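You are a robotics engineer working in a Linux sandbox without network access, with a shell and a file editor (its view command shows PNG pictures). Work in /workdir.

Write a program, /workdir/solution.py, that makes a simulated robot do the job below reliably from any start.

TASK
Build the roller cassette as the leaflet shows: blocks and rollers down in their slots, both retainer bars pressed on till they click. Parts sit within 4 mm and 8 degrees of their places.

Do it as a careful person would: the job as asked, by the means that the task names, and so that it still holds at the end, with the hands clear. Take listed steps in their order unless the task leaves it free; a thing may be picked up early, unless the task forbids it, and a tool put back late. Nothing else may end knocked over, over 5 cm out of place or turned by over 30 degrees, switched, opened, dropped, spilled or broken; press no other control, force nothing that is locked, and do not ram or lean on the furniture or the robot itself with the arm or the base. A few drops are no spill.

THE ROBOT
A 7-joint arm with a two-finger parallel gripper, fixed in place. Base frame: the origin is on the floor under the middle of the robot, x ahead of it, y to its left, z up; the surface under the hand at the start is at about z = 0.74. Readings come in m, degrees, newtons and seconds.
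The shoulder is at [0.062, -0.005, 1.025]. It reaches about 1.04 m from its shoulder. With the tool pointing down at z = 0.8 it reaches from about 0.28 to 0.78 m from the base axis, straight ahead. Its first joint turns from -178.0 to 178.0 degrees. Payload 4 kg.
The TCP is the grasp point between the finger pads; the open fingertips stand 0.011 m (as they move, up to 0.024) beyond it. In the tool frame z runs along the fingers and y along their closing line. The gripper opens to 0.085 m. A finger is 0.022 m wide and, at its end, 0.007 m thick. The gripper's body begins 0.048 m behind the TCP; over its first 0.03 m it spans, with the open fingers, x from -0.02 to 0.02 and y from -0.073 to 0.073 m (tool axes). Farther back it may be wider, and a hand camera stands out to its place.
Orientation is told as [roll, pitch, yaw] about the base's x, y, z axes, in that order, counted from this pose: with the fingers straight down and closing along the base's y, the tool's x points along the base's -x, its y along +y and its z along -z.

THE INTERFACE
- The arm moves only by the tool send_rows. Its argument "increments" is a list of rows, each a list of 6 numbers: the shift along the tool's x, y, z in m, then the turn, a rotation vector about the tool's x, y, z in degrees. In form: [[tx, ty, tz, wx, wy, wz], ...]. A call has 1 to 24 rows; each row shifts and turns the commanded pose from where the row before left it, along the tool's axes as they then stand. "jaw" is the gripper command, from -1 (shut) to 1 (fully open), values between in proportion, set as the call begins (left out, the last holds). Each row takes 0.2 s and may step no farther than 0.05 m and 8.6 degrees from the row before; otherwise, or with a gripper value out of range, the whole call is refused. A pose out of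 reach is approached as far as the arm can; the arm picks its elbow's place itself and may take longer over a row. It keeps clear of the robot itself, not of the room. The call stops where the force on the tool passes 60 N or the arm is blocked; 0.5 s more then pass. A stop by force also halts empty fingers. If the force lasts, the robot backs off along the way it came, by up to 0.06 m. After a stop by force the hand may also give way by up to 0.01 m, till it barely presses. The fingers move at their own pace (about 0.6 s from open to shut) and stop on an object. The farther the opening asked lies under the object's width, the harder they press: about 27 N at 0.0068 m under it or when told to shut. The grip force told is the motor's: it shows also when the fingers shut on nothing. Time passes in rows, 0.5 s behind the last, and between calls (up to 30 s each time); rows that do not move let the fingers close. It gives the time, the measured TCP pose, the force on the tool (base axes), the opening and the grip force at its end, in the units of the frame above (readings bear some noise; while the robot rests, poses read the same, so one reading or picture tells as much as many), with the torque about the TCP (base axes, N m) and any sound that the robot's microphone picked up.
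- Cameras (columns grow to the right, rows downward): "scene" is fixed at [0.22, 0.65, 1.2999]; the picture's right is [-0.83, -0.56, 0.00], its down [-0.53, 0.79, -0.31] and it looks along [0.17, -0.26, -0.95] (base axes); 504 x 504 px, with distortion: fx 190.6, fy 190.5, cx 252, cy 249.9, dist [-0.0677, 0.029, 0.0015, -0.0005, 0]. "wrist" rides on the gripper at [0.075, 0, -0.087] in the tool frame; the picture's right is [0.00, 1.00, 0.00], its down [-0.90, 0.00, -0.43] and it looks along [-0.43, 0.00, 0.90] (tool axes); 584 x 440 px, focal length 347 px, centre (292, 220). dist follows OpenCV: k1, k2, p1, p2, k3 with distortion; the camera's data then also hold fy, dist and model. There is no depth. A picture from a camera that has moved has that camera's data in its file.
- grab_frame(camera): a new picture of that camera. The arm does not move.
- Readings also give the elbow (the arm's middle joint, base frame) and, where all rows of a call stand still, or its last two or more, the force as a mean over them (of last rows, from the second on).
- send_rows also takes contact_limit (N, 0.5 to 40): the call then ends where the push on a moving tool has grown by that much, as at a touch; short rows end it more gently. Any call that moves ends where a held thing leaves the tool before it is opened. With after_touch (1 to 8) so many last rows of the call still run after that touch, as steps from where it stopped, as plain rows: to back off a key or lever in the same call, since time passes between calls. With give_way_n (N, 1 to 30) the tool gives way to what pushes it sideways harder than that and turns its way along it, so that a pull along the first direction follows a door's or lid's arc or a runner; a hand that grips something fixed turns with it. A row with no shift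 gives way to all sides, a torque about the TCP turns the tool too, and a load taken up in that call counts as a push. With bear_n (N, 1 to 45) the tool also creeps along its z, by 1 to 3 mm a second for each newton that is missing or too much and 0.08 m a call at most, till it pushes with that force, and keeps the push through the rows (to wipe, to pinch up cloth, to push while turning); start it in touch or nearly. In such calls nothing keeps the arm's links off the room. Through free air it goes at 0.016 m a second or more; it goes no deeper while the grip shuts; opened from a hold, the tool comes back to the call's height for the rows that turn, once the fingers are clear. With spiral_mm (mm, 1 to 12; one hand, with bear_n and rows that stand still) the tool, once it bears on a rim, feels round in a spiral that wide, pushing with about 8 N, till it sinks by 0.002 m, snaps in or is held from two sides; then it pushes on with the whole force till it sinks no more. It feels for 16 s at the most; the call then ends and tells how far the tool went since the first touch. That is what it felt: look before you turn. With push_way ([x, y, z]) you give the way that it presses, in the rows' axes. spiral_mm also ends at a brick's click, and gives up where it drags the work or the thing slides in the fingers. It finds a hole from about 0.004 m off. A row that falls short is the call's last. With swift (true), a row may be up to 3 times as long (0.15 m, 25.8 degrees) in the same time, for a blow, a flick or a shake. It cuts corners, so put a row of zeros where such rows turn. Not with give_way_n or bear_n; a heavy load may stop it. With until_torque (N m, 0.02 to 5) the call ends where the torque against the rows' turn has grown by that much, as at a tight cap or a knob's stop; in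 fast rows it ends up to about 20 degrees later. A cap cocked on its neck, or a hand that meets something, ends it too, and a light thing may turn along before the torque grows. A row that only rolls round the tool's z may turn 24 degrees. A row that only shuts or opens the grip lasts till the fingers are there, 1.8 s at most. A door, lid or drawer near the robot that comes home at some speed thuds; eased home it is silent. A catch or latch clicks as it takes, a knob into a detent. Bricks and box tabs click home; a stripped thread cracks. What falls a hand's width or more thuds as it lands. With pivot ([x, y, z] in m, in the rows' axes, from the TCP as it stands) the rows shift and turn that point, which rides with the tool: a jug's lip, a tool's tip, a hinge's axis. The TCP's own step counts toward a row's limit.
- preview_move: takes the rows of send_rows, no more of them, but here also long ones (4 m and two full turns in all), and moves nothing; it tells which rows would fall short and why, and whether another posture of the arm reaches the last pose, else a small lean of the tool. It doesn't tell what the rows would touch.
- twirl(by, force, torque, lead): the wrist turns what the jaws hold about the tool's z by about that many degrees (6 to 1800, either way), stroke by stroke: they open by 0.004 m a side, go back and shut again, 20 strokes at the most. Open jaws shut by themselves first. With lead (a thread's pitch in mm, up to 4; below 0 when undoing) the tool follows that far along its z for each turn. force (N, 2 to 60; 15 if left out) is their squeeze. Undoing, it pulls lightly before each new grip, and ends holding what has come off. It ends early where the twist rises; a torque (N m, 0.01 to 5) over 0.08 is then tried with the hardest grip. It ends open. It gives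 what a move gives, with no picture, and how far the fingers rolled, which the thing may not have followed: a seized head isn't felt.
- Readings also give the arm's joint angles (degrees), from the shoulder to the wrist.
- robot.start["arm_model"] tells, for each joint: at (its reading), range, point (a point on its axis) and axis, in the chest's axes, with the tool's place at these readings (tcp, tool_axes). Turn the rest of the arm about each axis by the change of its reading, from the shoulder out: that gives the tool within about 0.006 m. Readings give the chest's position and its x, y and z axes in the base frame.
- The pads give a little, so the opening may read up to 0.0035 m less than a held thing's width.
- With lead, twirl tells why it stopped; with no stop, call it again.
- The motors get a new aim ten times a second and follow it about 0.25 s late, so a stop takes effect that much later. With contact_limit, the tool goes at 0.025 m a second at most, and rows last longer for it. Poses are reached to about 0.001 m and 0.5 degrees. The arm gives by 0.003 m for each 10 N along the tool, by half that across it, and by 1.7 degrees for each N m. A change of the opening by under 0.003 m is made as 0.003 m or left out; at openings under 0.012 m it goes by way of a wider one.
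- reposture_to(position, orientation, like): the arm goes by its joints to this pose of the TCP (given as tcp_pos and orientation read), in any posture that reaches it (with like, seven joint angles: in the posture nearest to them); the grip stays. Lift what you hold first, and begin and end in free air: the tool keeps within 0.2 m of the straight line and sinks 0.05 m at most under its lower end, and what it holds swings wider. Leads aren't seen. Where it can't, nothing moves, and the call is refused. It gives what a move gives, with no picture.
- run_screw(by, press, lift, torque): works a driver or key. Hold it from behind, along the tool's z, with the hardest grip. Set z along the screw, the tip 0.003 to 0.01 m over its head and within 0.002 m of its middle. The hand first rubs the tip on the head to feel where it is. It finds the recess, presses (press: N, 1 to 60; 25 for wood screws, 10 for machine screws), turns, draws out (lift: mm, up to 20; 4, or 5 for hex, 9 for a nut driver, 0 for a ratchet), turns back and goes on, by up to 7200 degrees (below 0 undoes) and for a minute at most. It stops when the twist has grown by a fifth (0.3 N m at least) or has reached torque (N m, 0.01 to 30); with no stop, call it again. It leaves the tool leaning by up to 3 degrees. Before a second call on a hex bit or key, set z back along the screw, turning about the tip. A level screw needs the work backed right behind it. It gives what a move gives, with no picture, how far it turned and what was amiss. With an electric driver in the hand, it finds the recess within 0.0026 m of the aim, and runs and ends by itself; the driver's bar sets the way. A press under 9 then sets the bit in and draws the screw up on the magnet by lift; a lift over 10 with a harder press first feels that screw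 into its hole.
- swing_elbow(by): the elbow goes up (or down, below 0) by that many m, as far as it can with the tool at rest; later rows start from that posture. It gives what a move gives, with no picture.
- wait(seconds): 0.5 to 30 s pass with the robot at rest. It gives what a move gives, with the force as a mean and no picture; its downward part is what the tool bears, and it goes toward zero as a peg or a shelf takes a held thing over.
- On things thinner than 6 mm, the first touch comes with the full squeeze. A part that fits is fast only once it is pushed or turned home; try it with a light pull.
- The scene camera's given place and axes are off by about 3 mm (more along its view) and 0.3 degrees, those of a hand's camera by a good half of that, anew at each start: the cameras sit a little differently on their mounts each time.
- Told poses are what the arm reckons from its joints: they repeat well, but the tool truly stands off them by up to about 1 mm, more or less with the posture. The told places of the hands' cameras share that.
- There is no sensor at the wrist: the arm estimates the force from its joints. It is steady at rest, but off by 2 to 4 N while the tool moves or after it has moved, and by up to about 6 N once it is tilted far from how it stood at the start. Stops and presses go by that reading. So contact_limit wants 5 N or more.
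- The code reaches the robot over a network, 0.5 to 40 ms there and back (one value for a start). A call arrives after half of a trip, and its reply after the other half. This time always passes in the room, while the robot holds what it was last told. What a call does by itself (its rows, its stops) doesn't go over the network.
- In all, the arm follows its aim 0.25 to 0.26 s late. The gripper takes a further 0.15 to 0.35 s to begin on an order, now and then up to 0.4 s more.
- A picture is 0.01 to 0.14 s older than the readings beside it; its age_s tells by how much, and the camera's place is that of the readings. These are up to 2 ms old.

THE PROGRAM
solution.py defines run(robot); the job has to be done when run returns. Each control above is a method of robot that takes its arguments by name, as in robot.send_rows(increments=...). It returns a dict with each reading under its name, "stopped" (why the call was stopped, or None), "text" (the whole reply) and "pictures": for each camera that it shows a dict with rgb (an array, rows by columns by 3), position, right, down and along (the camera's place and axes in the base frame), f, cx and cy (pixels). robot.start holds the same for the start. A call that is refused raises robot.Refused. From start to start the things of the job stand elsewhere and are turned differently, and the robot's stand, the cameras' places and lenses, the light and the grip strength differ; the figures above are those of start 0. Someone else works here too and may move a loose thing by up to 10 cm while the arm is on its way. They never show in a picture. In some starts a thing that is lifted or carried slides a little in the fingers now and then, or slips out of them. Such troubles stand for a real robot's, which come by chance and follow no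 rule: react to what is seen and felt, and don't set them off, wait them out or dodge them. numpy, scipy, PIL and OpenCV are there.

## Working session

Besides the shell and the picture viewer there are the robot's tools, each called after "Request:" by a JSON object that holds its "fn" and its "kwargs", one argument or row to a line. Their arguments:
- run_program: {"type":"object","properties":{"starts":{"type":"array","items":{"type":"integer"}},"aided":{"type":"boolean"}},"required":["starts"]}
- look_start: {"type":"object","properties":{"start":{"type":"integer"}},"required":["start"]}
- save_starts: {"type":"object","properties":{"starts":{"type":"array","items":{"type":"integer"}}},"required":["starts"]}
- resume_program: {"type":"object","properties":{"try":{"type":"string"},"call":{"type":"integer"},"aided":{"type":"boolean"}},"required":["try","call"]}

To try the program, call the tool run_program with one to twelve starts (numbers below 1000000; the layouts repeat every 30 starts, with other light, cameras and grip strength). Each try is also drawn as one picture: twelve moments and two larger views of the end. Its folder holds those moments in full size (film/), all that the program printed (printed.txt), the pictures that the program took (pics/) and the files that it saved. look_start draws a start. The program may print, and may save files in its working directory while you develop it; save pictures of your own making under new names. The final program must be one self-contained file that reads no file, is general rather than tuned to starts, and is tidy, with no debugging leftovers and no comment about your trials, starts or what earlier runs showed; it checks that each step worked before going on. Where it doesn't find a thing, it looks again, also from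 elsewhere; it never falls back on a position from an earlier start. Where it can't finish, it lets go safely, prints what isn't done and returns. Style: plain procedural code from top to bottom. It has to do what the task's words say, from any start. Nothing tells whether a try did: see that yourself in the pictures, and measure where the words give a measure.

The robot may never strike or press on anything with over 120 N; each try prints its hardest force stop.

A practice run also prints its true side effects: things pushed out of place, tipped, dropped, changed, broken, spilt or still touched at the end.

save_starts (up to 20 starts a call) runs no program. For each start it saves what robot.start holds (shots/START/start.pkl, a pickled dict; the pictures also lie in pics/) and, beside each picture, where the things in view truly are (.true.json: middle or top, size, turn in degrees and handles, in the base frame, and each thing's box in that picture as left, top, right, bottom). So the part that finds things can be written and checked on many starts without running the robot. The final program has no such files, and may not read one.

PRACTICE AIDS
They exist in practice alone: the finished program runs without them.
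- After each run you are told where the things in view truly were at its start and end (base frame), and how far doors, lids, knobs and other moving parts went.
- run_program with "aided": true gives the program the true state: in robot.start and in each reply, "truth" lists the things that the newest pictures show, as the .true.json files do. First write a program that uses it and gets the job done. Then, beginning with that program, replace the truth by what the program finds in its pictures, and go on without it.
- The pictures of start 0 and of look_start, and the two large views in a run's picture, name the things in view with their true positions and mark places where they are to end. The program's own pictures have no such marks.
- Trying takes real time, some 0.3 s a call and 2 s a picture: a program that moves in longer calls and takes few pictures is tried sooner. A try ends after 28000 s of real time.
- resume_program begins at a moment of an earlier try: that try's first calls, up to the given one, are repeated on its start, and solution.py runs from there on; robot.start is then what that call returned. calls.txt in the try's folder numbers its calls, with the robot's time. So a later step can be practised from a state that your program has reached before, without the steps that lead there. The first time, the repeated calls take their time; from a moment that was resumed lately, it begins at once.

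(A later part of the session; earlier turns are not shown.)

```bash
cd /workdir && ls -la . src runs | head -80 && cat src/a_geometry.py
```

```text
.:
total 128
drwxr-xr-x  9 agent agent  4096 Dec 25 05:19 .
drwxr-xr-x 22 root  root   4096 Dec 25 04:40 ..
drwx------  3 agent agent  4096 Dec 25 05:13 .config
-rw-r--r--  1 agent agent   558 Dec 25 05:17 dbg.py
-rw-r--r--  1 agent agent  1282 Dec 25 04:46 dev.py
-rw-r--r--  1 agent agent   958 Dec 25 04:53 f1.py
-rw-r--r--  1 agent agent  1749 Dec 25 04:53 f2.py
-rw-r--r--  1 agent agent  1154 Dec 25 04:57 f3.py
-rw-r--r--  1 agent agent  1755 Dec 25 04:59 f4.py
-rw-r--r--  1 agent agent  3051 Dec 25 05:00 f5.py
-rw-r--r--  1 agent agent  5853 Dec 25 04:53 geo.py
-rw-r--r--  1 agent agent  1388 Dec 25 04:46 lib0.py
drwxr-xr-x  2 agent agent  4096 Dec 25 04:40 pics
drwxr-xr-x 15 agent agent  4096 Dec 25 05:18 runs
drwxr-xr-x 32 agent agent  4096 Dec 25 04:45 shots
-rw-r--r--  1 agent agent 24615 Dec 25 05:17 solution.py
drwxr-xr-x  2 agent agent  4096 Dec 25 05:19 src
drwxr-xr-x  3 agent agent  4096 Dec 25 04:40 start0
-rw-r--r--  1 agent agent   657 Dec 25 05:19 t0.py
-rw-r--r--  1 agent agent   670 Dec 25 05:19 t1.py
-rw-r--r--  1 agent agent  1085 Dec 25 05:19 t2.py
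-rw-r--r--  1 agent agent   426 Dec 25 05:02 t_cal.py
-rw-r--r--  1 agent agent   960 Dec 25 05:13 t_scene.py
drwxr-xr-x  2 agent agent  4096 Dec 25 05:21 tmp
-rw-r--r--  1 agent agent   898 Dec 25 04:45 tools_m.py

runs:
total 60
drwxr-xr-x 15 agent agent 4096 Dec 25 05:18 .
drwxr-xr-x  9 agent agent 4096 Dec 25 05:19 ..
drwxr-xr-x  3 agent agent 4096 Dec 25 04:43 002_start1
drwxr-xr-x  4 agent agent 4096 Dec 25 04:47 004_start6
drwxr-xr-x  4 agent agent 4096 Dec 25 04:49 005_start27
drwxr-xr-x  4 agent agent 4096 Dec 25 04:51 006_start27
drwxr-xr-x  4 agent agent 4096 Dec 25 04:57 007_start27
drwxr-xr-x  4 agent agent 4096 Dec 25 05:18 008_start0
drwxr-xr-x  4 agent agent 4096 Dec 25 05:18 008_start1
drwxr-xr-x  4 agent agent 4096 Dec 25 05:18 008_start12
drwxr-xr-x  4 agent agent 4096 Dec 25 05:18 008_start18
drwxr-xr-x  4 agent agent 4096 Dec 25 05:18 008_start22
drwxr-xr-x  4 agent agent 4096 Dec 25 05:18 008_start5
drwxr-xr-x  4 agent agent 4096 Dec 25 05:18 008_start6
drwxr-xr-x  4 agent agent 4096 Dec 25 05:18 008_start8

src:
total 44
drwxr-xr-x 2 agent agent  4096 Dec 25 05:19 .
drwxr-xr-x 9 agent agent  4096 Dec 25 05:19 ..
-rw-r--r-- 1 agent agent  7322 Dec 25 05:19 a_geometry.py
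-rw-r--r-- 1 agent agent 11524 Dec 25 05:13 b_vision.py
-rw-r--r-- 1 agent agent  5229 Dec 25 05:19 b_vision2.py
-rw-r--r-- 1 agent agent  4371 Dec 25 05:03 c_motion.py
"""Builds the roller cassette in the leaflet's order: low blocks, metal rollers, tall blocks,
rubber rollers, the adhesive roll and the two retainer bars.

Things are found by fitting edge models to the hand camera's pictures. Poses are 4 x 4 matrices
in metres, angles are degrees, and the shapes are given in millimetres. A block's x runs along
its notch, a bar's y along its length, and the x of a roller or the frame along the roller axis.
"""
from itertools import product
from types import SimpleNamespace

import cv2
import numpy as np
from scipy.fft import fft2, ifft2
from scipy.ndimage import gaussian_filter
from scipy.spatial import ConvexHull
from scipy.spatial.transform import Rotation

MM = 0.001
SIDES = (-1, 1)


# ---------------------------------------------------------------- poses

def pose(x=0.0, y=0.0, z=0.0, yaw=0.0, pitch=0.0, roll=0.0):
    T = np.eye(4)
    T[:3, :3] = Rotation.from_euler("xyz", [roll, pitch, yaw], degrees=True).as_matrix()
    T[:3, 3] = x, y, z
    return T


def screw(step):
    """The pose for a shift and a rotation vector in degrees."""
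    T = pose(*step[:3])
    T[:3, :3] = Rotation.from_rotvec(step[3:], degrees=True).as_matrix()
    return T


def step_between(A, B):
    """The shift and rotation vector, in A's axes, that lead to B."""
    D = inverse(A) @ B
    return np.r_[D[:3, 3], Rotation.from_matrix(D[:3, :3]).as_rotvec(degrees=True)]


def inverse(T):
    return np.linalg.inv(T)


def apply(T, points):
    return np.asarray(points) @ T[:3, :3].T + T[:3, 3]


def norm(v):
    return np.linalg.norm(v, axis=-1)


def wrap(angle):
    return (angle + 180) % 360 - 180


def heading(v):
    return np.degrees(np.arctan2(v[1], v[0]))


def apart(A, B):
    """The distance between two poses, seen from above."""
    return norm(A[:2, 3] - B[:2, 3])


DOWN = pose(pitch=180)


# ---------------------------------------------------------------- shapes

def slab(x, y, z, top_x=None, top_y=None):
    """The corners of a box, whose top may be narrowed to a chamfer."""
    rings = ((x, y, z[0]), (top_x or x, top_y or y, z[1]))
    return MM * np.array([[sorted(xs)[i], sorted(ys)[j], height] for xs, ys, height in rings
                          for i, j in ((0, 0), (1, 0), (1, 1), (0, 1))])


def ring(x, radius, count):
    angles = np.arange(count) * 2 * np.pi / count
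    return np.c_[np.full(count, x), radius * np.cos(angles), radius * np.sin(angles)]


def faces_of(corners):
    return np.unique(ConvexHull(corners).equations.round(7), axis=0)


def outside_by(solids, points):
    """How far each point lies outside the nearest of some convex solids."""
    return np.min([(points @ f[:, :3].T + f[:, 3]).max(1) for f in solids], axis=0)


def build_model(slabs=(), rods=(), spacing=1.5):
    """A thing made of slabs and of rods along x (from, to, radius), with points on its edges."""
    spacing, rods = spacing * MM, np.array(rods) * MM
    hulls = list(slabs) + [np.r_[ring(a, r, 16), ring(b, r, 16)] for a, b, r in rods]
    solids = [faces_of(hull) for hull in hulls]
    points, tangents = [], []
    for corners, i in product(slabs, range(4)):
        for a, b in (corners[[i, (i + 1) % 4]], corners[[i + 4, (i + 1) % 4 + 4]], corners[[i, i + 4]]):
            count = int(norm(b - a) / spacing + 0.3)
            points += [a + (b - a) * (k + 0.5) / count for k in range(count)]
            tangents += [(b - a) / norm(b - a)] * count
    for a, b, radius in rods:
        for x in (a, b):
            rim = ring(x, radius, int(2 * np.pi * radius / spacing))
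            points += list(rim)
            tangents += list(np.cross([1, 0, 0], rim) / radius)
    points, tangents = np.array(points), np.array(tangents)
    # Seams where two solids meet flush, and buried edges, don't show.
    u = np.cross(tangents, [0.31, 0.57, 0.76])
    u /= norm(u)[:, None]
    v = np.cross(tangents, u)
    filled = sum(outside_by(solids, points + 0.1 * MM * (u * np.cos(a) + v * np.sin(a))) < 0
                 for a in np.arange(24) * np.pi / 12)
    shown = (abs(filled - 12) > 1) & (filled < 23)
    corners = np.concatenate(hulls)
    return SimpleNamespace(hulls=hulls, solids=solids, points=points[shown], tangents=tangents[shown], rods=rods,
                           spacing=spacing, low=corners.min(0), high=corners.max(0))


def frame_model():
    slabs = [slab((-110, 110), (-60, 60), (0, 7.5))]
    for s in SIDES:
        x = (80 * s, 90 * s)
        slabs.append(slab(x, (-12, 12), (7.5, 64)))
        for q in SIDES:
            slabs.append(slab(x, (12 * q, 30 * q), (7.5, 12)))
            for a, b, foot in ((30, 50, 7.5), (4.35, 12, 64)):
                slabs.append(slab(x, (a * q, b * q), (foot, 82)))
                slabs.append(slab(x, (a * q, b * q), (82, 84), (81.8 * s, 88.2 * s),
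                                  ((a + 1.8) * q, (b - 1.8) * q)))
    return build_model(slabs, spacing=2)


def block_model(floor, height):
    slabs = []
    for x, half in (((-9.4, -5.25), 13), ((-5.25, 5.25), 8.65), ((5.25, 9.4), 13)):
        slabs.append(slab(x, (-half, half), (0, floor)))
        for q in SIDES:
            y = (4.3 * q, half * q)
            slabs.append(slab(x, y, (floor, height - 1.5)))
            slabs.append(slab(x, y, (height - 1.5, height), x, (5.8 * q, half * q)))
    return build_model(slabs, spacing=1.2)


def roller_model(radius, collar):
    return build_model(rods=[(-55, 55, radius), (-97, 97, 4),
                             (collar - 3, collar, 6.5), (-collar, 3 - collar, 6.5)])


def cradle_model():
    slabs = [slab((-97, 97), (-132.5, 132.5), (0, 5))]
    ends = [-132.5] + [y + 4.5 * s for y in CRADLE_SEATS for s in SIDES] + [132.5]
    for s in SIDES:
        slabs.append(slab((83 * s, 91 * s), (-132.5, 132.5), (5, 26)))
        slabs += [slab((83 * s, 91 * s), ends[k:k + 2], (26, 32)) for k in range(0, len(ends), 2)]
    return build_model(slabs, spacing=3)


def leaflet_model():
    card = apply(pose(z=2 * MM, roll=60), slab((-213, 213), (0, 305), (-2, 0)))
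    return build_model([card], spacing=6)


CRADLE_SEATS = (-108.5, -58.5, -8.5, 41.5, 101.5)
MODELS = {
    "frame": frame_model(),
    "cradle": cradle_model(),
    "leaflet": leaflet_model(),
    "low block": block_model(6, 14.5),
    "tall block": block_model(16, 26.5),
    "metal roller": roller_model(12, 73),
    "rubber roller": roller_model(12, 73),
    "adhesive roll": roller_model(22, 77),
    "retainer bar": build_model([slab((-8, 8), (-50, 50), (0, 11)), slab((-7.2, 7.2), (-24.5, 24.5), (11, 18))]),
}


def thing(kind, T):
    return SimpleNamespace(kind=kind, model=MODELS[kind], pose=T)


def fingertip(gap):
    """How far the fingertips stand beyond the TCP; they swing on an arc."""
    return np.sqrt(0.0575 ** 2 - (gap / 2 - 0.0057) ** 2) - 0.033


def finger_slabs(gap):
    """The pads, knuckles and links of both fingers, in the tool's axes."""
    y, tip = gap / 2 / MM, fingertip(gap) / MM
    slabs = []
    for s in SIDES:
        slabs.append(slab((-11, 11), (y * s, (y + 7) * s), (tip - 38, tip)))
        slabs.append(slab((-14, 14), ((y + 3) * s, (y + 32) * s), (tip - 52, tip - 5),
                          (-8, 8), ((y + 5) * s, (y + 10) * s)))
        slabs.append(slab((-20, 20), (8 * s, 68 * s), (-75, tip - 42), (-20, 20), ((y + 3) * s, (y + 31) * s)))
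    return slabs
```

```bash
cd /workdir && cat src/b_vision.py src/b_vision2.py
```

```text
# ---------------------------------------------------------------- pictures

def camera_pose(picture):
    T = pose(*picture["position"])
    T[:3, :3] = Rotation.from_matrix(np.c_[picture["right"], picture["down"], picture["along"]]).as_matrix()
    return T


def make_view(picture, camera, tool=None, gap=None):
    """A picture without distortion, with its place, its edge field and the part that the fingers leave free."""
    f, cx, cy = picture["f"], picture["cx"] - 0.5, picture["cy"] - 0.5
    image = picture["rgb"].astype(np.float32)
    if "dist" in picture:
        lens = np.array([[f, 0, cx], [0, picture["fy"], cy], [0, 0, 1]])
        image = cv2.undistort(image, lens, np.array(picture["dist"], float), None,
                              np.array([[f, 0, cx], [0, f, cy], [0, 0, 1]]))
    image = cv2.GaussianBlur(image, (0, 0), 0.7)
    view = SimpleNamespace(image=image, camera=camera, tool=tool, f=f, centre=np.array([cx, cy]),
                           field=edge_field(image), inside=np.zeros(image.shape[:2], np.uint8))
    view.inside[4:-4, 4:-4] = 1
    fingers = np.zeros_like(view.inside)
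    for corners in [] if tool is None else finger_slabs(gap):
        outline = project(view, apply(tool, corners)).round().astype(np.int32)
        cv2.fillConvexPoly(fingers, cv2.convexHull(outline), 1)
    view.free = view.inside * (1 - cv2.dilate(fingers, np.ones((5, 5), np.uint8)))
    return view


def edge_field(image):
    """Per pixel, the edge's normal at twice its angle; clear edges have length 1, grain nearly 0."""
    gradient = cv2.Sobel(image, cv2.CV_32F, 1, 0) + 1j * cv2.Sobel(image, cv2.CV_32F, 0, 1)
    power = (abs(gradient) ** 2).sum(2)
    field = (gradient ** 2).sum(2) / (power + 6 * np.median(power) + 40)
    return np.dstack([field.real, field.imag]).astype(np.float32)


def project(view, points):
    local = apply(inverse(view.camera), points)
    return view.centre + view.f * local[..., :2] / np.maximum(local[..., 2:], 1e-3)


def onto_level(view, pixels, z):
    """Where the rays through some pixels meet the level z."""
    flat = (np.asarray(pixels, float) - view.centre) / view.f
    rays = np.concatenate([flat, np.ones_like(flat[..., :1])], -1) @ view.camera[:3, :3].T
    return view.camera[:3, 3] + rays * (z - view.camera[2, 3]) / np.minimum(rays[..., 2:], -1e-3)


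def sample(image, pixels, how=cv2.INTER_LINEAR):
    """The image at a table of pixel positions; zero beyond its border."""
    return cv2.remap(image, pixels.astype(np.float32), None, how)


def unmasked(mask, pixels):
    return sample(mask, pixels[None], cv2.INTER_NEAREST)[0] > 0


def hidden_by(model, points, eye):
    hidden = np.zeros(len(points), bool)
    for faces in model.solids:
        here = points @ faces[:, :3].T + faces[:, 3] + 0.05 * MM
        slope = faces[:, :3] @ eye + faces[:, 3] + 0.05 * MM - here
        crossing = -here / np.where(abs(slope) < 1e-12, 1e-12, slope)
        hidden |= np.where(slope < 0, crossing, 0).max(1).clip(0) < np.where(slope > 0, crossing, 1).min(1).clip(None, 1)
    return hidden


def visible_edges(view, model, T, others=(), held=False):
    """The model's edge points that the view shows, with their pixels, normals and weights."""
    eye = apply(inverse(T), view.camera[:3, 3])
    points, tangents = [model.points], [model.tangents]
    for a, b, radius in model.rods:
        x = np.arange(a + model.spacing / 2, b, model.spacing)
        for s in SIDES:
            angle = np.arctan2(eye[2], eye[1]) + s * np.arccos(min(1, radius / norm(eye[1:])))
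            points.append(np.c_[x, np.tile(radius * np.array([np.cos(angle), np.sin(angle)]), (len(x), 1))])
            tangents.append(np.tile([1.0, 0, 0], (len(x), 1)))
    points, tangents = np.concatenate(points), np.concatenate(tangents)
    world = apply(T, points)
    pixels = project(view, world)
    shown = unmasked(view.inside if held else view.free, pixels) & ~hidden_by(model, points, eye)
    for other in others:
        back = inverse(other.pose)
        shown[shown] = ~hidden_by(other.model, apply(back, world[shown]), apply(back, view.camera[:3, 3]))
    points, pixels = points[shown], pixels[shown]
    along = project(view, apply(T, points + 0.01 * model.spacing * tangents[shown])) - pixels
    length = norm(along) + 1e-9
    return SimpleNamespace(points=points, pixels=pixels, normals=along[:, ::-1] * [-1, 1] / length[:, None],
                           weights=np.minimum(100 * length / 3, 1))


def agreement(field, edges, shifts):
    """For each shift in pixels, how well the picture's edges lie along the model's (up to 1)."""
    if edges.weights.sum() < 5:
        return np.zeros(len(shifts))
    nx, ny = edges.normals.T
    wanted = np.c_[nx * nx - ny * ny, 2 * nx * ny] * edges.weights[:, None] / edges.weights.sum()
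    return (sample(field, edges.pixels[None] + np.asarray(shifts)[:, None]) * wanted).sum((1, 2))


def score(view, model, T, others=(), held=False):
    return agreement(view.field, visible_edges(view, model, T, others, held), [[0, 0]])[0]


def nearest_edges(image, pixels, normals, span):
    """How far along its normal the picture's edge lies from each pixel, and how strong it is."""
    steps = np.arange(-span - 1.5, span + 1.6, 0.5)
    line = pixels[:, None] + steps[None, :, None] * normals[:, None]
    sideways = (normals[:, ::-1] * [-1, 1])[:, None]
    profile = sum(sample(image, line + k * sideways, cv2.INTER_CUBIC) for k in (-1, 0, 1)) / 3
    slope = norm(profile[:, 2:] - profile[:, :-2])
    before, here, after, steps = slope[:, :-2], slope[:, 1:-1], slope[:, 2:], steps[2:-2]
    merit = ((here >= before) & (here > after)) * np.sqrt(here) * np.exp(-0.5 * (steps / (0.6 * span)) ** 2)
    best = np.arange(len(pixels)), merit.argmax(1)
    bend = np.minimum(before[best] - 2 * here[best] + after[best], -1e-6)
    return steps[best[1]] + 0.25 * (before[best] - after[best]) / bend, here[best] * (merit[best] > 0)


def fit(view, model, start, freedom, others=(), held=False, spans=(4, 3, 2, 1.5, 1.5)):
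    """Draws a pose onto the picture's edges.

    freedom tells how far it may be expected to lie from start: mm along, then degrees about its own axes.
    """
    scale = np.array(freedom, float) * [MM, MM, MM, 1, 1, 1]
    x = np.zeros(6)
    for span in spans:
        edges = visible_edges(view, model, start @ screw(x * scale), others, held)
        if len(edges.points) < 10:
            break
        offsets, strength = nearest_edges(view.image, edges.pixels, edges.normals, span)
        trust = edges.weights * np.clip((strength - 2) / 10, 0, 1) ** 2

        def misses(x):
            pixels = project(view, apply(start @ screw(x * scale), edges.points))
            return ((pixels - edges.pixels) * edges.normals).sum(1) - offsets

        for _ in range(2):
            r = misses(x)
            J = np.stack([(misses(x + 1e-3 * e) - r) / 1e-3 for e in np.eye(6)], 1)
            w = trust / (1 + (r / (0.3 * span)) ** 2)
            x = x - np.linalg.solve(J.T @ (J * w[:, None]) + np.eye(6), J.T @ (w * r) + x)
    return start @ screw(x * scale)


def calibrate(view, gap):
    """The camera's true place on the tool, from the edges of the wide open finger pads."""
    y = gap / 2 / MM
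    lines = [((11, 6.6, -24), (11, 6.6, -13), 8), ((11, 1.53, -24), (11, 1.53, 7.5), 20),
             ((11, 2.1, -24.85), (11, 6, -24.85), 6), ((11, 2.1, 9.1), (11, 6, 9.1), 6),
             ((-10.9, 0, -8), (-10.9, 0, 6), 12), ((11, 6.6, 4), (11, 6.6, 8), 5)]
    points, tangents = [], []
    for (a, b, count), s in product(lines, SIDES):
        a, b = (np.add(end, [0, y, 0]) * [1, s, 1] * MM for end in (a, b))
        points += list(np.linspace(a, b, count))
        tangents += [(b - a) / norm(b - a)] * count
    pads = SimpleNamespace(points=np.array(points), tangents=np.array(tangents), solids=[], rods=[], spacing=2 * MM)
    tries = [fit(view, pads, view.tool @ pose(x, 0, z), (2, 2, 2, 0.15, 0.15, 0.15), held=True,
                 spans=(8, 6, 4, 3, 2, 1.5, 1.5)) for x, z in product((-2 * MM, 0, 2 * MM), repeat=2)]
    seen = max(tries, key=lambda T: score(view, pads, T, held=True))
    return inverse(seen) @ view.camera, score(view, pads, seen, held=True)


# ---------------------------------------------------------------- finding the large things

def level_field(views, z, x, y):
    """The edges of some views as they would lie on the level z, over a grid."""
    total, count = 0, 0
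    for view in views:
        pixels = project(view, np.dstack([x, y, np.full_like(x, z)]))
        free = sample(view.free, pixels, cv2.INTER_NEAREST)
        field = sample(view.field, pixels)
        normal = np.sqrt(field[..., 0] + 1j * field[..., 1])
        by_y, by_x = np.gradient(pixels, axis=(0, 1))
        on_level = sum(unit * (normal.real * g[..., 0] + normal.imag * g[..., 1])
                       for unit, g in ((1, by_x), (1j, by_y)))
        total = total + free * (on_level * abs(normal) / (abs(on_level) + 1e-9)) ** 2
        count = count + free
    return gaussian_filter(total / np.maximum(count, 1), 1.3).astype(np.complex64)


def rectangle(x, y, z):
    corners = [(x[0], y[0]), (x[1], y[0]), (x[1], y[1]), (x[0], y[1])]
    return [(corners[i], corners[(i + 1) % 4], z) for i in range(4)]


# The level lines (from, to, height) by which each large thing is sought, and the turn after which it repeats.
SIGNATURES = {
    "frame": (180, rectangle((-110, 110), (-60, 60), 7.5) + [
        line for s, q in product(SIDES, SIDES) for y, z in (((30, 50), 82), ((4, 12), 82), ((12, 30), 12))
        for line in 2 * rectangle((80 * s, 90 * s), (y[0] * q, y[1] * q), z)]),
    "cradle": (360, [((x, -132), (x, 132), 31) for x in (-91, -83, 83, 91)] + [
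        line for y, r in zip(CRADLE_SEATS, (12, 12, 12, 12, 23)) for line in 2 * rectangle((-55, 55), (y - r, y + r), 31)]),
    "leaflet": (360, [((-213, y / 2), (213, y / 2), round(2 + 0.866 * y)) for y in (0, 0, 9, 92, 176, 259, 305)] + [
        ((x, y / 2 - 10), (x, y / 2 + 10), round(2 + 0.866 * y)) for x in (-213, -68, 68, 213) for y in (9, 92, 176, 259)]),
}


def seek_large(views, kind, table, middle, count=4):
    """The likeliest poses of a large thing on the table round a point."""
    cell, size, (period, lines) = 3.5 * MM, 384, SIGNATURES[kind]
    steps = (np.arange(2 * size) - size) * cell / 2
    x, y = np.meshgrid(middle[0] + steps, middle[1] + steps)
    spectra = {z: fft2(level_field(views, table + z * MM, x, y)[::2, ::2]) for z in {z for _, _, z in lines}}
    found = []
    for yaw in np.arange(0, period, 2.0):
        kernels = {z: np.zeros((size, size), np.complex64) for z in spectra}
        for a, b, z in lines:
            a, b = (complex(*end) * np.exp(1j * np.radians(yaw)) * MM / cell for end in (a, b))
            parts = int(abs(b - a) * 2) + 1
            spots = a + (b - a) * (np.arange(parts) + 0.5) / parts
            np.add.at(kernels[z], (spots.imag.round().astype(int), spots.real.round().astype(int)),
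                      -(b - a) ** 2 / abs(b - a) / parts)
        votes = ifft2(sum(spectra[z] * fft2(kernels[z]).conj() for z in spectra)).real
        row, column = np.unravel_index(votes.argmax(), votes.shape)
        found.append((votes.max(), pose(middle[0] + steps[2 * column], middle[1] + steps[2 * row], table, yaw)))
    best = []
    for _, T in sorted(found, key=lambda entry: -entry[0]):
        if all(apart(T, U) > 0.01 or abs(step_between(T, U)[5]) > 8 for U in best):
            best.append(T)
    return best[:count]


# ---------------------------------------------------------------- finding the loose parts

ON_TABLE = (10, 10, 0.5, 0.1, 0.1, 15)

# The ways a part can lie on the table (pitch, roll), each with the turn after which it repeats.
RESTS = {
    "block": [(0, 0, 180), (0, 180, 180), (90, 0, 360), (0, 90, 360)],
    "bar": [(0, 0, 180), (0, 180, 180), (90, 0, 360)],
}


def family(kind):
    return "block" if "block" in kind else "bar" if "bar" in kind else "roller"


def middle_of(part):
    return apply(part.pose, (part.model.low + part.model.high) / 2)


def corners_of(part):
    return apply(part.pose, list(product(*zip(part.model.low, part.model.high))))


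def resting(model, pitch, roll):
    """The model's pose when it lies that way on a level, with its middle above the origin."""
    T = pose(pitch=pitch, roll=roll)
    corners = apply(T, list(product(*zip(model.low, model.high))))
    return pose(*-corners.mean(0)[:2], -corners[:, 2].min()) @ T


def upright_freedom(T, freedom):
    """A freedom told in level axes, in the axes of a part that lies on any of its sides."""
    return np.r_[abs(T[:3, :3].T) @ freedom[:3], abs(T[:3, :3].T) @ freedom[3:]]


def silhouette(view, things):
    mask = np.zeros(view.free.shape, np.uint8)
    for item in things:
        for hull in item.model.hulls:
            corners = apply(item.pose, hull)
            if apply(inverse(view.camera), corners)[:, 2].min() > 0.005:
                outline = project(view, corners).clip(-9000, 9000).round().astype(np.int32)
                cv2.fillConvexPoly(mask, cv2.convexHull(outline), 1)
    return cv2.dilate(mask, np.ones((5, 5), np.uint8))


def blobs(view, table, known):
    """Patches that are paler, redder or darker than the table round them, with their areas on it."""
    bare = (view.free > 0) & (silhouette(view, known) == 0)
    if bare.mean() < 0.02:
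        return []
    filled = np.where(bare[..., None], view.image, np.median(view.image[bare], axis=0))
    small = cv2.resize(filled, None, fx=0.25, fy=0.25, interpolation=cv2.INTER_AREA).astype(np.uint8)
    window = 2 * int(0.011 * view.f / (view.camera[2, 3] - table)) + 1
    ground = cv2.resize(cv2.medianBlur(small, max(window, 5)), view.free.shape[::-1])
    red, green, _ = np.moveaxis((view.image + 8) / (ground + 8.0), 2, 0)
    reddish = (green < 0.62 * red) & (red > 0.7)
    found = []
    for shade, mask in (("pale", green > 1.17), ("red", reddish), ("dark", (red < 0.66) & ~reddish)):
        span = 2 * int(window / 5) + 1 if shade == "pale" else 3
        mask = cv2.morphologyEx((mask & bare).astype(np.uint8), cv2.MORPH_CLOSE, np.ones((span, span), np.uint8))
        for contour in cv2.findContours(mask, cv2.RETR_EXTERNAL, cv2.CHAIN_APPROX_SIMPLE)[0]:
            outline = onto_level(view, cv2.convexHull(contour)[:, 0], table + 0.013)[:, :2] / MM
            middle, sides, _ = cv2.minAreaRect(outline.astype(np.float32))
            found.append((shade, np.array(middle) * MM, min(sides), max(sides)))
    return found


def evidence(view, part, others):
    """Counts the part's edges that the picture shows against those that it lacks."""
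    edges = visible_edges(view, part.model, part.pose, others)
    return (agreement(view.field, edges, [[0, 0]])[0] - 0.3) * edges.weights.sum()


def lay_on_blob(view, kind, spot, table, others, rests):
    """The way a part of this kind best explains a patch."""
    model = MODELS[kind]
    per_mm = view.f * MM / norm(view.camera[:3, 3] - [*spot, table])
    soft = cv2.GaussianBlur(view.field, (0, 0), max(0.7, 0.6 * per_mm))
    steps = np.linspace(-8, 8, 13) * per_mm
    shifts = np.array(list(product(steps, steps)))
    options = []
    for pitch, roll, period in rests:
        rest, tries = resting(model, pitch, roll), []
        for yaw in np.arange(0, period, 10 if family(kind) == "block" else 4):
            T = pose(*spot, table, yaw) @ rest
            edges = visible_edges(view, model, T)
            votes = agreement(soft, edges, shifts)
            middle = middle_of(thing(kind, T))
            moved = onto_level(view, project(view, middle) + shifts[votes.argmax()], middle[2]) - middle
            tries.append((votes.max() * np.sqrt(edges.weights.sum()), pose(*moved) @ T))
        for _, T in sorted(tries, key=lambda entry: -entry[0])[:3]:
            spans = [max(1.5, k * per_mm) for k in (1.5, 1.2, 0.8, 0.5, 0.5)]
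            options.append(thing(kind, fit(view, model, T, upright_freedom(T, ON_TABLE), others, spans=spans)))
    part = max(options, key=lambda option: evidence(view, option, others))
    part.quality = score(view, model, part.pose, others)
    return part


def loose_parts(view, table, known, rests=1):
    """The blocks and bars that a view shows on the table."""
    found = []
    for shade, spot, width, length in blobs(view, table, known):
        kind = {"pale": "low block", "red": "tall block", "dark": "retainer bar"}[shade]
        if not (10 < width < 45 and 60 < length < 135 if shade == "dark" else 9 < width and 15 < length < 62):
            continue
        part = lay_on_blob(view, kind, spot, table, known, RESTS[family(kind)][:rests])
        part.size = (width, length)
        found.append(part)
    return found
```

```bash
cd /workdir && cat src/c_motion.py dbg.py dev.py t0.py t2.py solution.py | head -420
```

```text
# ---------------------------------------------------------------- moving

WRIST = 0.3095
ARM_REACH = 0.728


class Unfinished(Exception):
    pass


def tool_pose(reading):
    roll, pitch, yaw = reading["orientation"]
    return pose(*reading["tcp_pos"], yaw, pitch, roll) @ DOWN


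def bearing(job, T):
    """The direction of a pose from the shoulder."""
    return heading(T[:3, 3] - job.shoulder)


def stretch(job, T):
    """The distance from shoulder to wrist that a tool pose asks for."""
    return norm(apply(T, [0, 0, -WRIST]) - job.shoulder)


def twist(job, T):
    """Roughly the last joint's angle for a tool pose."""
    return wrap(heading(T[:3, 1]) + 90 - bearing(job, T))


def within_reach(job, T):
    """The pose, drawn toward the shoulder as far as is needed to reach it."""
    wrist = apply(T, [0, 0, -WRIST]) - job.shoulder
    allowed = np.sqrt(max(ARM_REACH ** 2 - wrist[2] ** 2, 0))
    return pose(*(wrist[:2] * min(0, allowed / norm(wrist[:2]) - 1))) @ T


def follow(job, poses, **options):
    """Sends the tool through poses, one to a row. Tells whether it got through."""
    for first in range(0, len(poses), 24):
        batch = poses[first:first + 24]
        rows = [step_between(A, B).round(6).tolist() for A, B in zip([job.aim] + batch, batch)]
        job.reading = job.robot.send_rows(increments=rows, **options)
        job.tool, job.aim = tool_pose(job.reading), batch[-1]
        miss = step_between(job.aim, job.tool)
        if job.reading["stopped"] or norm(miss[:3]) > 3 * MM or norm(miss[3:]) > 2:
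            job.aim = job.tool
            return False
    return True


def line(A, B, stride=0.03):
    step = step_between(A, B)
    count = int(max(norm(step[:3]) / stride, norm(step[3:]) / 7)) + 1
    return [A @ screw(step * (k + 1) / count) for k in range(count)]


def arc(job, A, B):
    """Poses round the robot from A to B, turning the way that the last joint allows."""
    joint = job.reading["joint angles"][6]
    turn = twist(job, B) - joint - wrap(twist(job, A) - joint)
    swing = wrap(bearing(job, B) - bearing(job, A))
    hub = pose(*job.shoulder[:2])
    rest = step_between(A, hub @ pose(yaw=-swing) @ inverse(hub) @ B @ pose(yaw=turn))
    count = int(max((np.radians(abs(swing)) * 0.8 + norm(rest[:3])) / 0.04,
                    (abs(swing + turn) + norm(rest[3:]) + 0.4 * abs(turn)) / 7)) + 1
    shares = np.arange(1, count) / count
    return [within_reach(job, hub @ pose(yaw=swing * k) @ inverse(hub) @ A @ screw(rest * k) @ pose(yaw=-turn * k))
            for k in shares] + [B]


def move(job, T, stride=0.03, **options):
    return follow(job, line(job.aim, T, stride), **options)


def travel(job, T, **options):
    """Goes to a pose at a height that clears the frame, and comes to rest there."""
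    def raised(U):
        return within_reach(job, pose(z=max(0, job.table + 0.155 - U[2, 3])) @ U)

    start, end = raised(job.aim), raised(T)
    poses = line(job.aim, start) + arc(job, start, end) + line(end, T) + [T]
    return follow(job, poses, **options)


def set_jaw(job, gap):
    """Brings the fingers to an opening, or onto what lies between them."""
    follow(job, [job.aim], jaw=float(np.clip(gap / 0.0428 - 1, -1, 1)))
    return job.reading["finger_gap"]


def look(job):
    picture = job.robot.grab_frame(camera="wrist")["pictures"]["wrist"]
    return make_view(picture, job.tool @ job.mount, job.tool, job.reading["finger_gap"])


def begin(robot):
    start, picture = robot.start, robot.start["pictures"]["wrist"]
    job = SimpleNamespace(robot=robot, reading=start, tool=tool_pose(start), aim=tool_pose(start), table=0.74,
                          frame=None, cradle=None, leaflet=None, loose=[], placed=[])
    chest = np.eye(4)
    chest[:3, :3], chest[:3, 3] = np.transpose(start["chest axes"]), start["chest position"]
    joints = start["arm_model"]["point"]
    job.shoulder = apply(chest, [joints[0][0], joints[0][1], joints[1][2]])
    view = make_view(picture, camera_pose(picture), job.tool, start["finger_gap"])
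    job.mount, quality = calibrate(view, start["finger_gap"])
    return job


def station(job, direction, radius, height, facing):
    """A tool pose above the table, with the camera looking that far round from straight outward."""
    return pose(*job.shoulder[:2], job.table, direction) @ pose(radius, 0, height, facing) @ DOWN


import pickle as _pickle
_look, _n = look, [0]
def look(job, tag=''):
    picture = job.robot.grab_frame(camera="wrist")["pictures"]["wrist"]
    _n[0] += 1
    with open('v%03d.pkl' % _n[0], 'wb') as f:
        _pickle.dump(dict(picture=picture, tool=job.tool, mount=job.mount, gap=job.reading["finger_gap"], tag=tag, table=job.table,
            things=[(t.kind, t.pose) for t in [job.frame, job.cradle, job.leaflet] + job.loose + job.placed if t is not None]), f)
    return make_view(picture, job.tool @ job.mount, job.tool, job.reading["finger_gap"])
import pickle, numpy as np, cv2, json, glob, os
from PIL import Image
def load(s): return pickle.load(open(f'/workdir/shots/{s}/start.pkl','rb'))
def truth(s): return json.load(open(f'/workdir/shots/{s}/pics/000_scene.true.json'))['things']
def loadpic(path):
    path=path.replace('.png','')
    d=json.load(open(path+'.json'))
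    for k in ('position','right','down','along'): d[k]=np.array(d[k])
    d['rgb']=np.array(Image.open(path+'.png').convert('RGB'))
    return d
def KD(p):
    K=np.array([[p['f'],0,p['cx']],[0,p.get('fy',p['f']),p['cy']],[0,0,1.]])
    return K,np.array(p.get('dist',[0,0,0,0,0]),float)
def ray(p,uv):
    K,D=KD(p); n=cv2.undistortPoints(np.array(uv,float).reshape(-1,1,2),K,D).reshape(-1,2)
    return n[:,:1]*p['right']+n[:,1:]*p['down']+p['along']
def onz(p,uv,z):
    r=ray(p,uv); return p['position']+r*((z-p['position'][2])/r[:,2:])
def proj(p,P):
    K,D=KD(p); P=np.array(P,float).reshape(-1,3)-p['position']
    C=np.stack([P@p['right'],P@p['down'],P@p['along']],1)
    return cv2.projectPoints(C,np.zeros(3),np.zeros(3),K,D)[0].reshape(-1,2)
def save(name,im,s=1):
    im=np.clip(im,0,255).astype(np.uint8)
    if s!=1: im=cv2.resize(im,None,fx=s,fy=s,interpolation=cv2.INTER_CUBIC)
    Image.fromarray(im).save('/workdir/tmp/'+name+'.png')
from dev import *
import time
exec(''.join(open(f).read() for f in sorted(glob.glob('src/[abc]_*.py'))))
def lv(f):
    d=pickle.load(open(f,'rb')); v=make_view(d['picture'],d['tool']@d['mount'],d['tool'],d['gap']); v.d=d; v.rgb=d['picture']['rgb']; return v
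def draw(v,things,s=2,held=False,others=(),gam=.7):
    im=cv2.resize((255*(v.rgb/255)**gam).astype(np.uint8),None,fx=s,fy=s,interpolation=cv2.INTER_CUBIC)
    for t in things:
        for q in visible_edges(v,t.model,t.pose,others,held).pixels: cv2.circle(im,(int((q[0]+.5)*s),int((q[1]+.5)*s)),1,(0,255,255),-1)
    return im
def xy(T): return '(%.4f %.4f %.4f %.1f)'%(*T[:3,3],heading(T[:3,0]))
from t0 import *
out={}
for s in (0,1,5,6,8,12,18,22):
    V=[lv(f'runs/008_start{s}/v{k+1:03d}.pkl') for k in range(4)]; T=truth(s); f=T[0]; ro=[t for t in T if 'roll' in t['name']]
    print(s,end=' '); out[s]={}
    for kind in ('frame','cradle','leaflet'):
        B=seek_large(V,kind,.74,f['centre'],3); R=[]
        for b in B:
            v=max(V,key=lambda v:visible_edges(v,MODELS[kind],b).weights.sum())
            b=fit(v,MODELS[kind],b,(10,10,1,.1,.1,5),spans=(5,4,3,2,1.5,1.5)); R.append((round(float(score(v,MODELS[kind],b)),2),b))
        out[s][kind]=R[0][1]
        if kind=='frame': print('F',[(round(norm(b[:2,3]-f['centre'][:2])*1e3,1).item(),round(b[2,3]*1e3-740,1).item(),round(wrap(2*(heading(b[:3,0])-f['yaw']))/2),q) for q,b in R[:2]],end=' ')
        elif kind=='cradle': print('C',[(round(norm(apply(b,[0,-.0085,0])[:2]-ro[2]['centre'][:2])*1e3),round(wrap(heading(b[:3,0])-ro[2]['yaw'])),q) for q,b in R[:2]],end=' ')
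        else: print('L',[(b[:2,3].round(3).tolist(),round(heading(b[:3,0])),q) for q,b in R])
pickle.dump(out,open('tmp/large.pkl','wb'))
"""Builds the roller cassette in the leaflet's order: low blocks, metal rollers, tall blocks,
rubber rollers, the adhesive roll and the two retainer bars.

Things are found by fitting edge models to the hand camera's pictures. Poses are 4 x 4 matrices
in metres, angles are degrees, and the shapes are given in millimetres. A block's x runs along
its notch, a bar's y along its length, and the x of a roller or the frame along the roller axis.
"""
from itertools import product
from types import SimpleNamespace

import cv2
import numpy as np
from scipy.fft import fft2, ifft2
from scipy.ndimage import gaussian_filter
from scipy.spatial import ConvexHull
from scipy.spatial.transform import Rotation

MM = 0.001
SIDES = (-1, 1)


# ---------------------------------------------------------------- poses

def pose(x=0.0, y=0.0, z=0.0, yaw=0.0, pitch=0.0, roll=0.0):
    T = np.eye(4)
    T[:3, :3] = Rotation.from_euler("xyz", [roll, pitch, yaw], degrees=True).as_matrix()
    T[:3, 3] = x, y, z
    return T


def screw(step):
    """The pose for a shift and a rotation vector in degrees."""
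    T = pose(*step[:3])
    T[:3, :3] = Rotation.from_rotvec(step[3:], degrees=True).as_matrix()
    return T


def step_between(A, B):
    """The shift and rotation vector, in A's axes, that lead to B."""
    D = inverse(A) @ B
    return np.r_[D[:3, 3], Rotation.from_matrix(D[:3, :3]).as_rotvec(degrees=True)]


def inverse(T):
    return np.linalg.inv(T)


def apply(T, points):
    return np.asarray(points) @ T[:3, :3].T + T[:3, 3]


def norm(v):
    return np.linalg.norm(v, axis=-1)


def wrap(angle):
    return (angle + 180) % 360 - 180


def heading(v):
    return np.degrees(np.arctan2(v[1], v[0]))


def apart(A, B):
    """The distance between two poses, seen from above."""
    return norm(A[:2, 3] - B[:2, 3])


DOWN = pose(pitch=180)


# ---------------------------------------------------------------- shapes

def slab(x, y, z, top_x=None, top_y=None):
    """The corners of a box, whose top may be narrowed to a chamfer."""
    rings = ((x, y, z[0]), (top_x or x, top_y or y, z[1]))
    return MM * np.array([[sorted(xs)[i], sorted(ys)[j], height] for xs, ys, height in rings
                          for i, j in ((0, 0), (1, 0), (1, 1), (0, 1))])


def ring(x, radius, count):
    angles = np.arange(count) * 2 * np.pi / count
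    return np.c_[np.full(count, x), radius * np.cos(angles), radius * np.sin(angles)]


def faces_of(corners):
    return np.unique(ConvexHull(corners).equations.round(7), axis=0)


def outside_by(solids, points):
    """How far each point lies outside the nearest of some convex solids."""
    return np.min([(points @ f[:, :3].T + f[:, 3]).max(1) for f in solids], axis=0)


def build_model(slabs=(), rods=(), spacing=1.5):
    """A thing made of slabs and of rods along x (from, to, radius), with points on its edges."""
    spacing, rods = spacing * MM, np.array(rods) * MM
    hulls = list(slabs) + [np.r_[ring(a, r, 16), ring(b, r, 16)] for a, b, r in rods]
    solids = [faces_of(hull) for hull in hulls]
    points, tangents = [], []
    for corners, i in product(slabs, range(4)):
        for a, b in (corners[[i, (i + 1) % 4]], corners[[i + 4, (i + 1) % 4 + 4]], corners[[i, i + 4]]):
            count = int(norm(b - a) / spacing + 0.3)
            points += [a + (b - a) * (k + 0.5) / count for k in range(count)]
            tangents += [(b - a) / norm(b - a)] * count
    for a, b, radius in rods:
        for x in (a, b):
            rim = ring(x, radius, int(2 * np.pi * radius / spacing))
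            points += list(rim)
            tangents += list(np.cross([1, 0, 0], rim) / radius)
    points, tangents = np.array(points), np.array(tangents)
    # Seams where two solids meet flush, and buried edges, don't show.
    u = np.cross(tangents, [0.31, 0.57, 0.76])
    u /= norm(u)[:, None]
    v = np.cross(tangents, u)
    filled = sum(outside_by(solids, points + 0.1 * MM * (u * np.cos(a) + v * np.sin(a))) < 0
                 for a in np.arange(24) * np.pi / 12)
    shown = (abs(filled - 12) > 1) & (filled < 23)
    corners = np.concatenate(hulls)
    return SimpleNamespace(solids=solids, points=points[shown], tangents=tangents[shown], rods=rods,
                           spacing=spacing, low=corners.min(0), high=corners.max(0))


def frame_model():
    slabs = [slab((-110, 110), (-60, 60), (0, 7.5))]
    for s in SIDES:
        x = (80 * s, 90 * s)
        slabs.append(slab(x, (-12, 12), (7.5, 64)))
        for q in SIDES:
            slabs.append(slab(x, (12 * q, 30 * q), (7.5, 12)))
            for a, b, foot in ((30, 50, 7.5), (4.35, 12, 64)):
                slabs.append(slab(x, (a * q, b * q), (foot, 82)))
                slabs.append(slab(x, (a * q, b * q), (82, 84), (81.8 * s, 88.2 * s),
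                                  ((a + 1.8) * q, (b - 1.8) * q)))
    return build_model(slabs, spacing=2)


def block_model(floor, height):
    slabs = []
    for x, half in (((-9.4, -5.25), 13), ((-5.25, 5.25), 8.65), ((5.25, 9.4), 13)):
        slabs.append(slab(x, (-half, half), (0, floor)))
        for q in SIDES:
            y = (4.3 * q, half * q)
            slabs.append(slab(x, y, (floor, height - 1.5)))
            slabs.append(slab(x, y, (height - 1.5, height), x, (5.8 * q, half * q)))
    return build_model(slabs, spacing=1.2)


def roller_model(radius, collar):
    return build_model(rods=[(-55, 55, radius), (-97, 97, 4),
                             (collar - 3, collar, 6.5), (-collar, 3 - collar, 6.5)])


def cradle_model():
    slabs = [slab((-97, 97), (-132.5, 132.5), (0, 5))]
    ends = [-132.5] + [y + 4.5 * s for y in CRADLE_SEATS for s in SIDES] + [132.5]
    for s in SIDES:
        slabs.append(slab((83 * s, 91 * s), (-132.5, 132.5), (5, 26)))
        slabs += [slab((83 * s, 91 * s), ends[k:k + 2], (26, 32)) for k in range(0, len(ends), 2)]
    return build_model(slabs, spacing=3)


def leaflet_model():
    card = apply(pose(z=2 * MM, roll=60), slab((-213, 213), (0, 305), (-2, 0)))
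    return build_model([card], spacing=6)


CRADLE_SEATS = (-108.5, -58.5, -8.5, 41.5, 101.5)
MODELS = {
    "frame": frame_model(),
    "cradle": cradle_model(),
    "leaflet": leaflet_model(),
    "low block": block_model(6, 14.5),
    "tall block": block_model(16, 26.5),
    "metal roller": roller_model(12, 73),
    "rubber roller": roller_model(12, 73),
    "adhesive roll": roller_model(22, 77),
    "retainer bar": build_model([slab((-8, 8), (-50, 50), (0, 11)), slab((-7.2, 7.2), (-24.5, 24.5), (11, 18))]),
}


def thing(kind, T):
    return SimpleNamespace(kind=kind, model=MODELS[kind], pose=T)


def fingertip(gap):
    """How far the fingertips stand beyond the TCP; they swing on an arc."""
    return np.sqrt(0.0575 ** 2 - (gap / 2 - 0.0057) ** 2) - 0.033


def finger_slabs(gap):
    """The pads, knuckles and links of both fingers, in the tool's axes."""
    y, tip = gap / 2 / MM, fingertip(gap) / MM
    slabs = []
    for s in SIDES:
        slabs.append(slab((-11, 11), (y * s, (y + 7) * s), (tip - 38, tip)))
        slabs.append(slab((-14, 14), ((y + 3) * s, (y + 32) * s), (tip - 52, tip - 5),
                          (-8, 8), ((y + 5) * s, (y + 10) * s)))
        slabs.append(slab((-20, 20), (8 * s, 68 * s), (-75, tip - 42), (-20, 20), ((y + 3) * s, (y + 31) * s)))
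    return slabs


# ---------------------------------------------------------------- pictures

def camera_pose(picture):
    T = pose(*picture["position"])
    T[:3, :3] = Rotation.from_matrix(np.c_[picture["right"], picture["down"], picture["along"]]).as_matrix()
    return T


def make_view(picture, camera, tool=None, gap=None):
    """A picture without distortion, with its place, its edge field and the part that the fingers leave free."""
    f, cx, cy = picture["f"], picture["cx"] - 0.5, picture["cy"] - 0.5
    image = picture["rgb"].astype(np.float32)
    if "dist" in picture:
        lens = np.array([[f, 0, cx], [0, picture["fy"], cy], [0, 0, 1]])
        image = cv2.undistort(image, lens, np.array(picture["dist"], float), None,
                              np.array([[f, 0, cx], [0, f, cy], [0, 0, 1]]))
    image = cv2.GaussianBlur(image, (0, 0), 0.7)
    view = SimpleNamespace(image=image, camera=camera, tool=tool, f=f, centre=np.array([cx, cy]),
                           field=edge_field(image), inside=np.zeros(image.shape[:2], np.uint8))
    view.inside[4:-4, 4:-4] = 1
    fingers = np.zeros_like(view.inside)
    for corners in [] if tool is None else finger_slabs(gap):
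        outline = project(view, apply(tool, corners)).round().astype(np.int32)
        cv2.fillConvexPoly(fingers, cv2.convexHull(outline), 1)
    view.free = view.inside * (1 - cv2.dilate(fingers, np.ones((5, 5), np.uint8)))
    return view


def edge_field(image):
    """Per pixel, the edge's normal at twice its angle; clear edges have length 1, grain nearly 0."""
    gradient = cv2.Sobel(image, cv2.CV_32F, 1, 0) + 1j * cv2.Sobel(image, cv2.CV_32F, 0, 1)
    power = (abs(gradient) ** 2).sum(2)
    field = (gradient ** 2).sum(2) / (power + 6 * np.median(power) + 40)
    return np.dstack([field.real, field.imag]).astype(np.float32)


def project(view, points):
    local = apply(inverse(view.camera), points)
    return view.centre + view.f * local[..., :2] / np.maximum(local[..., 2:], 1e-3)
```

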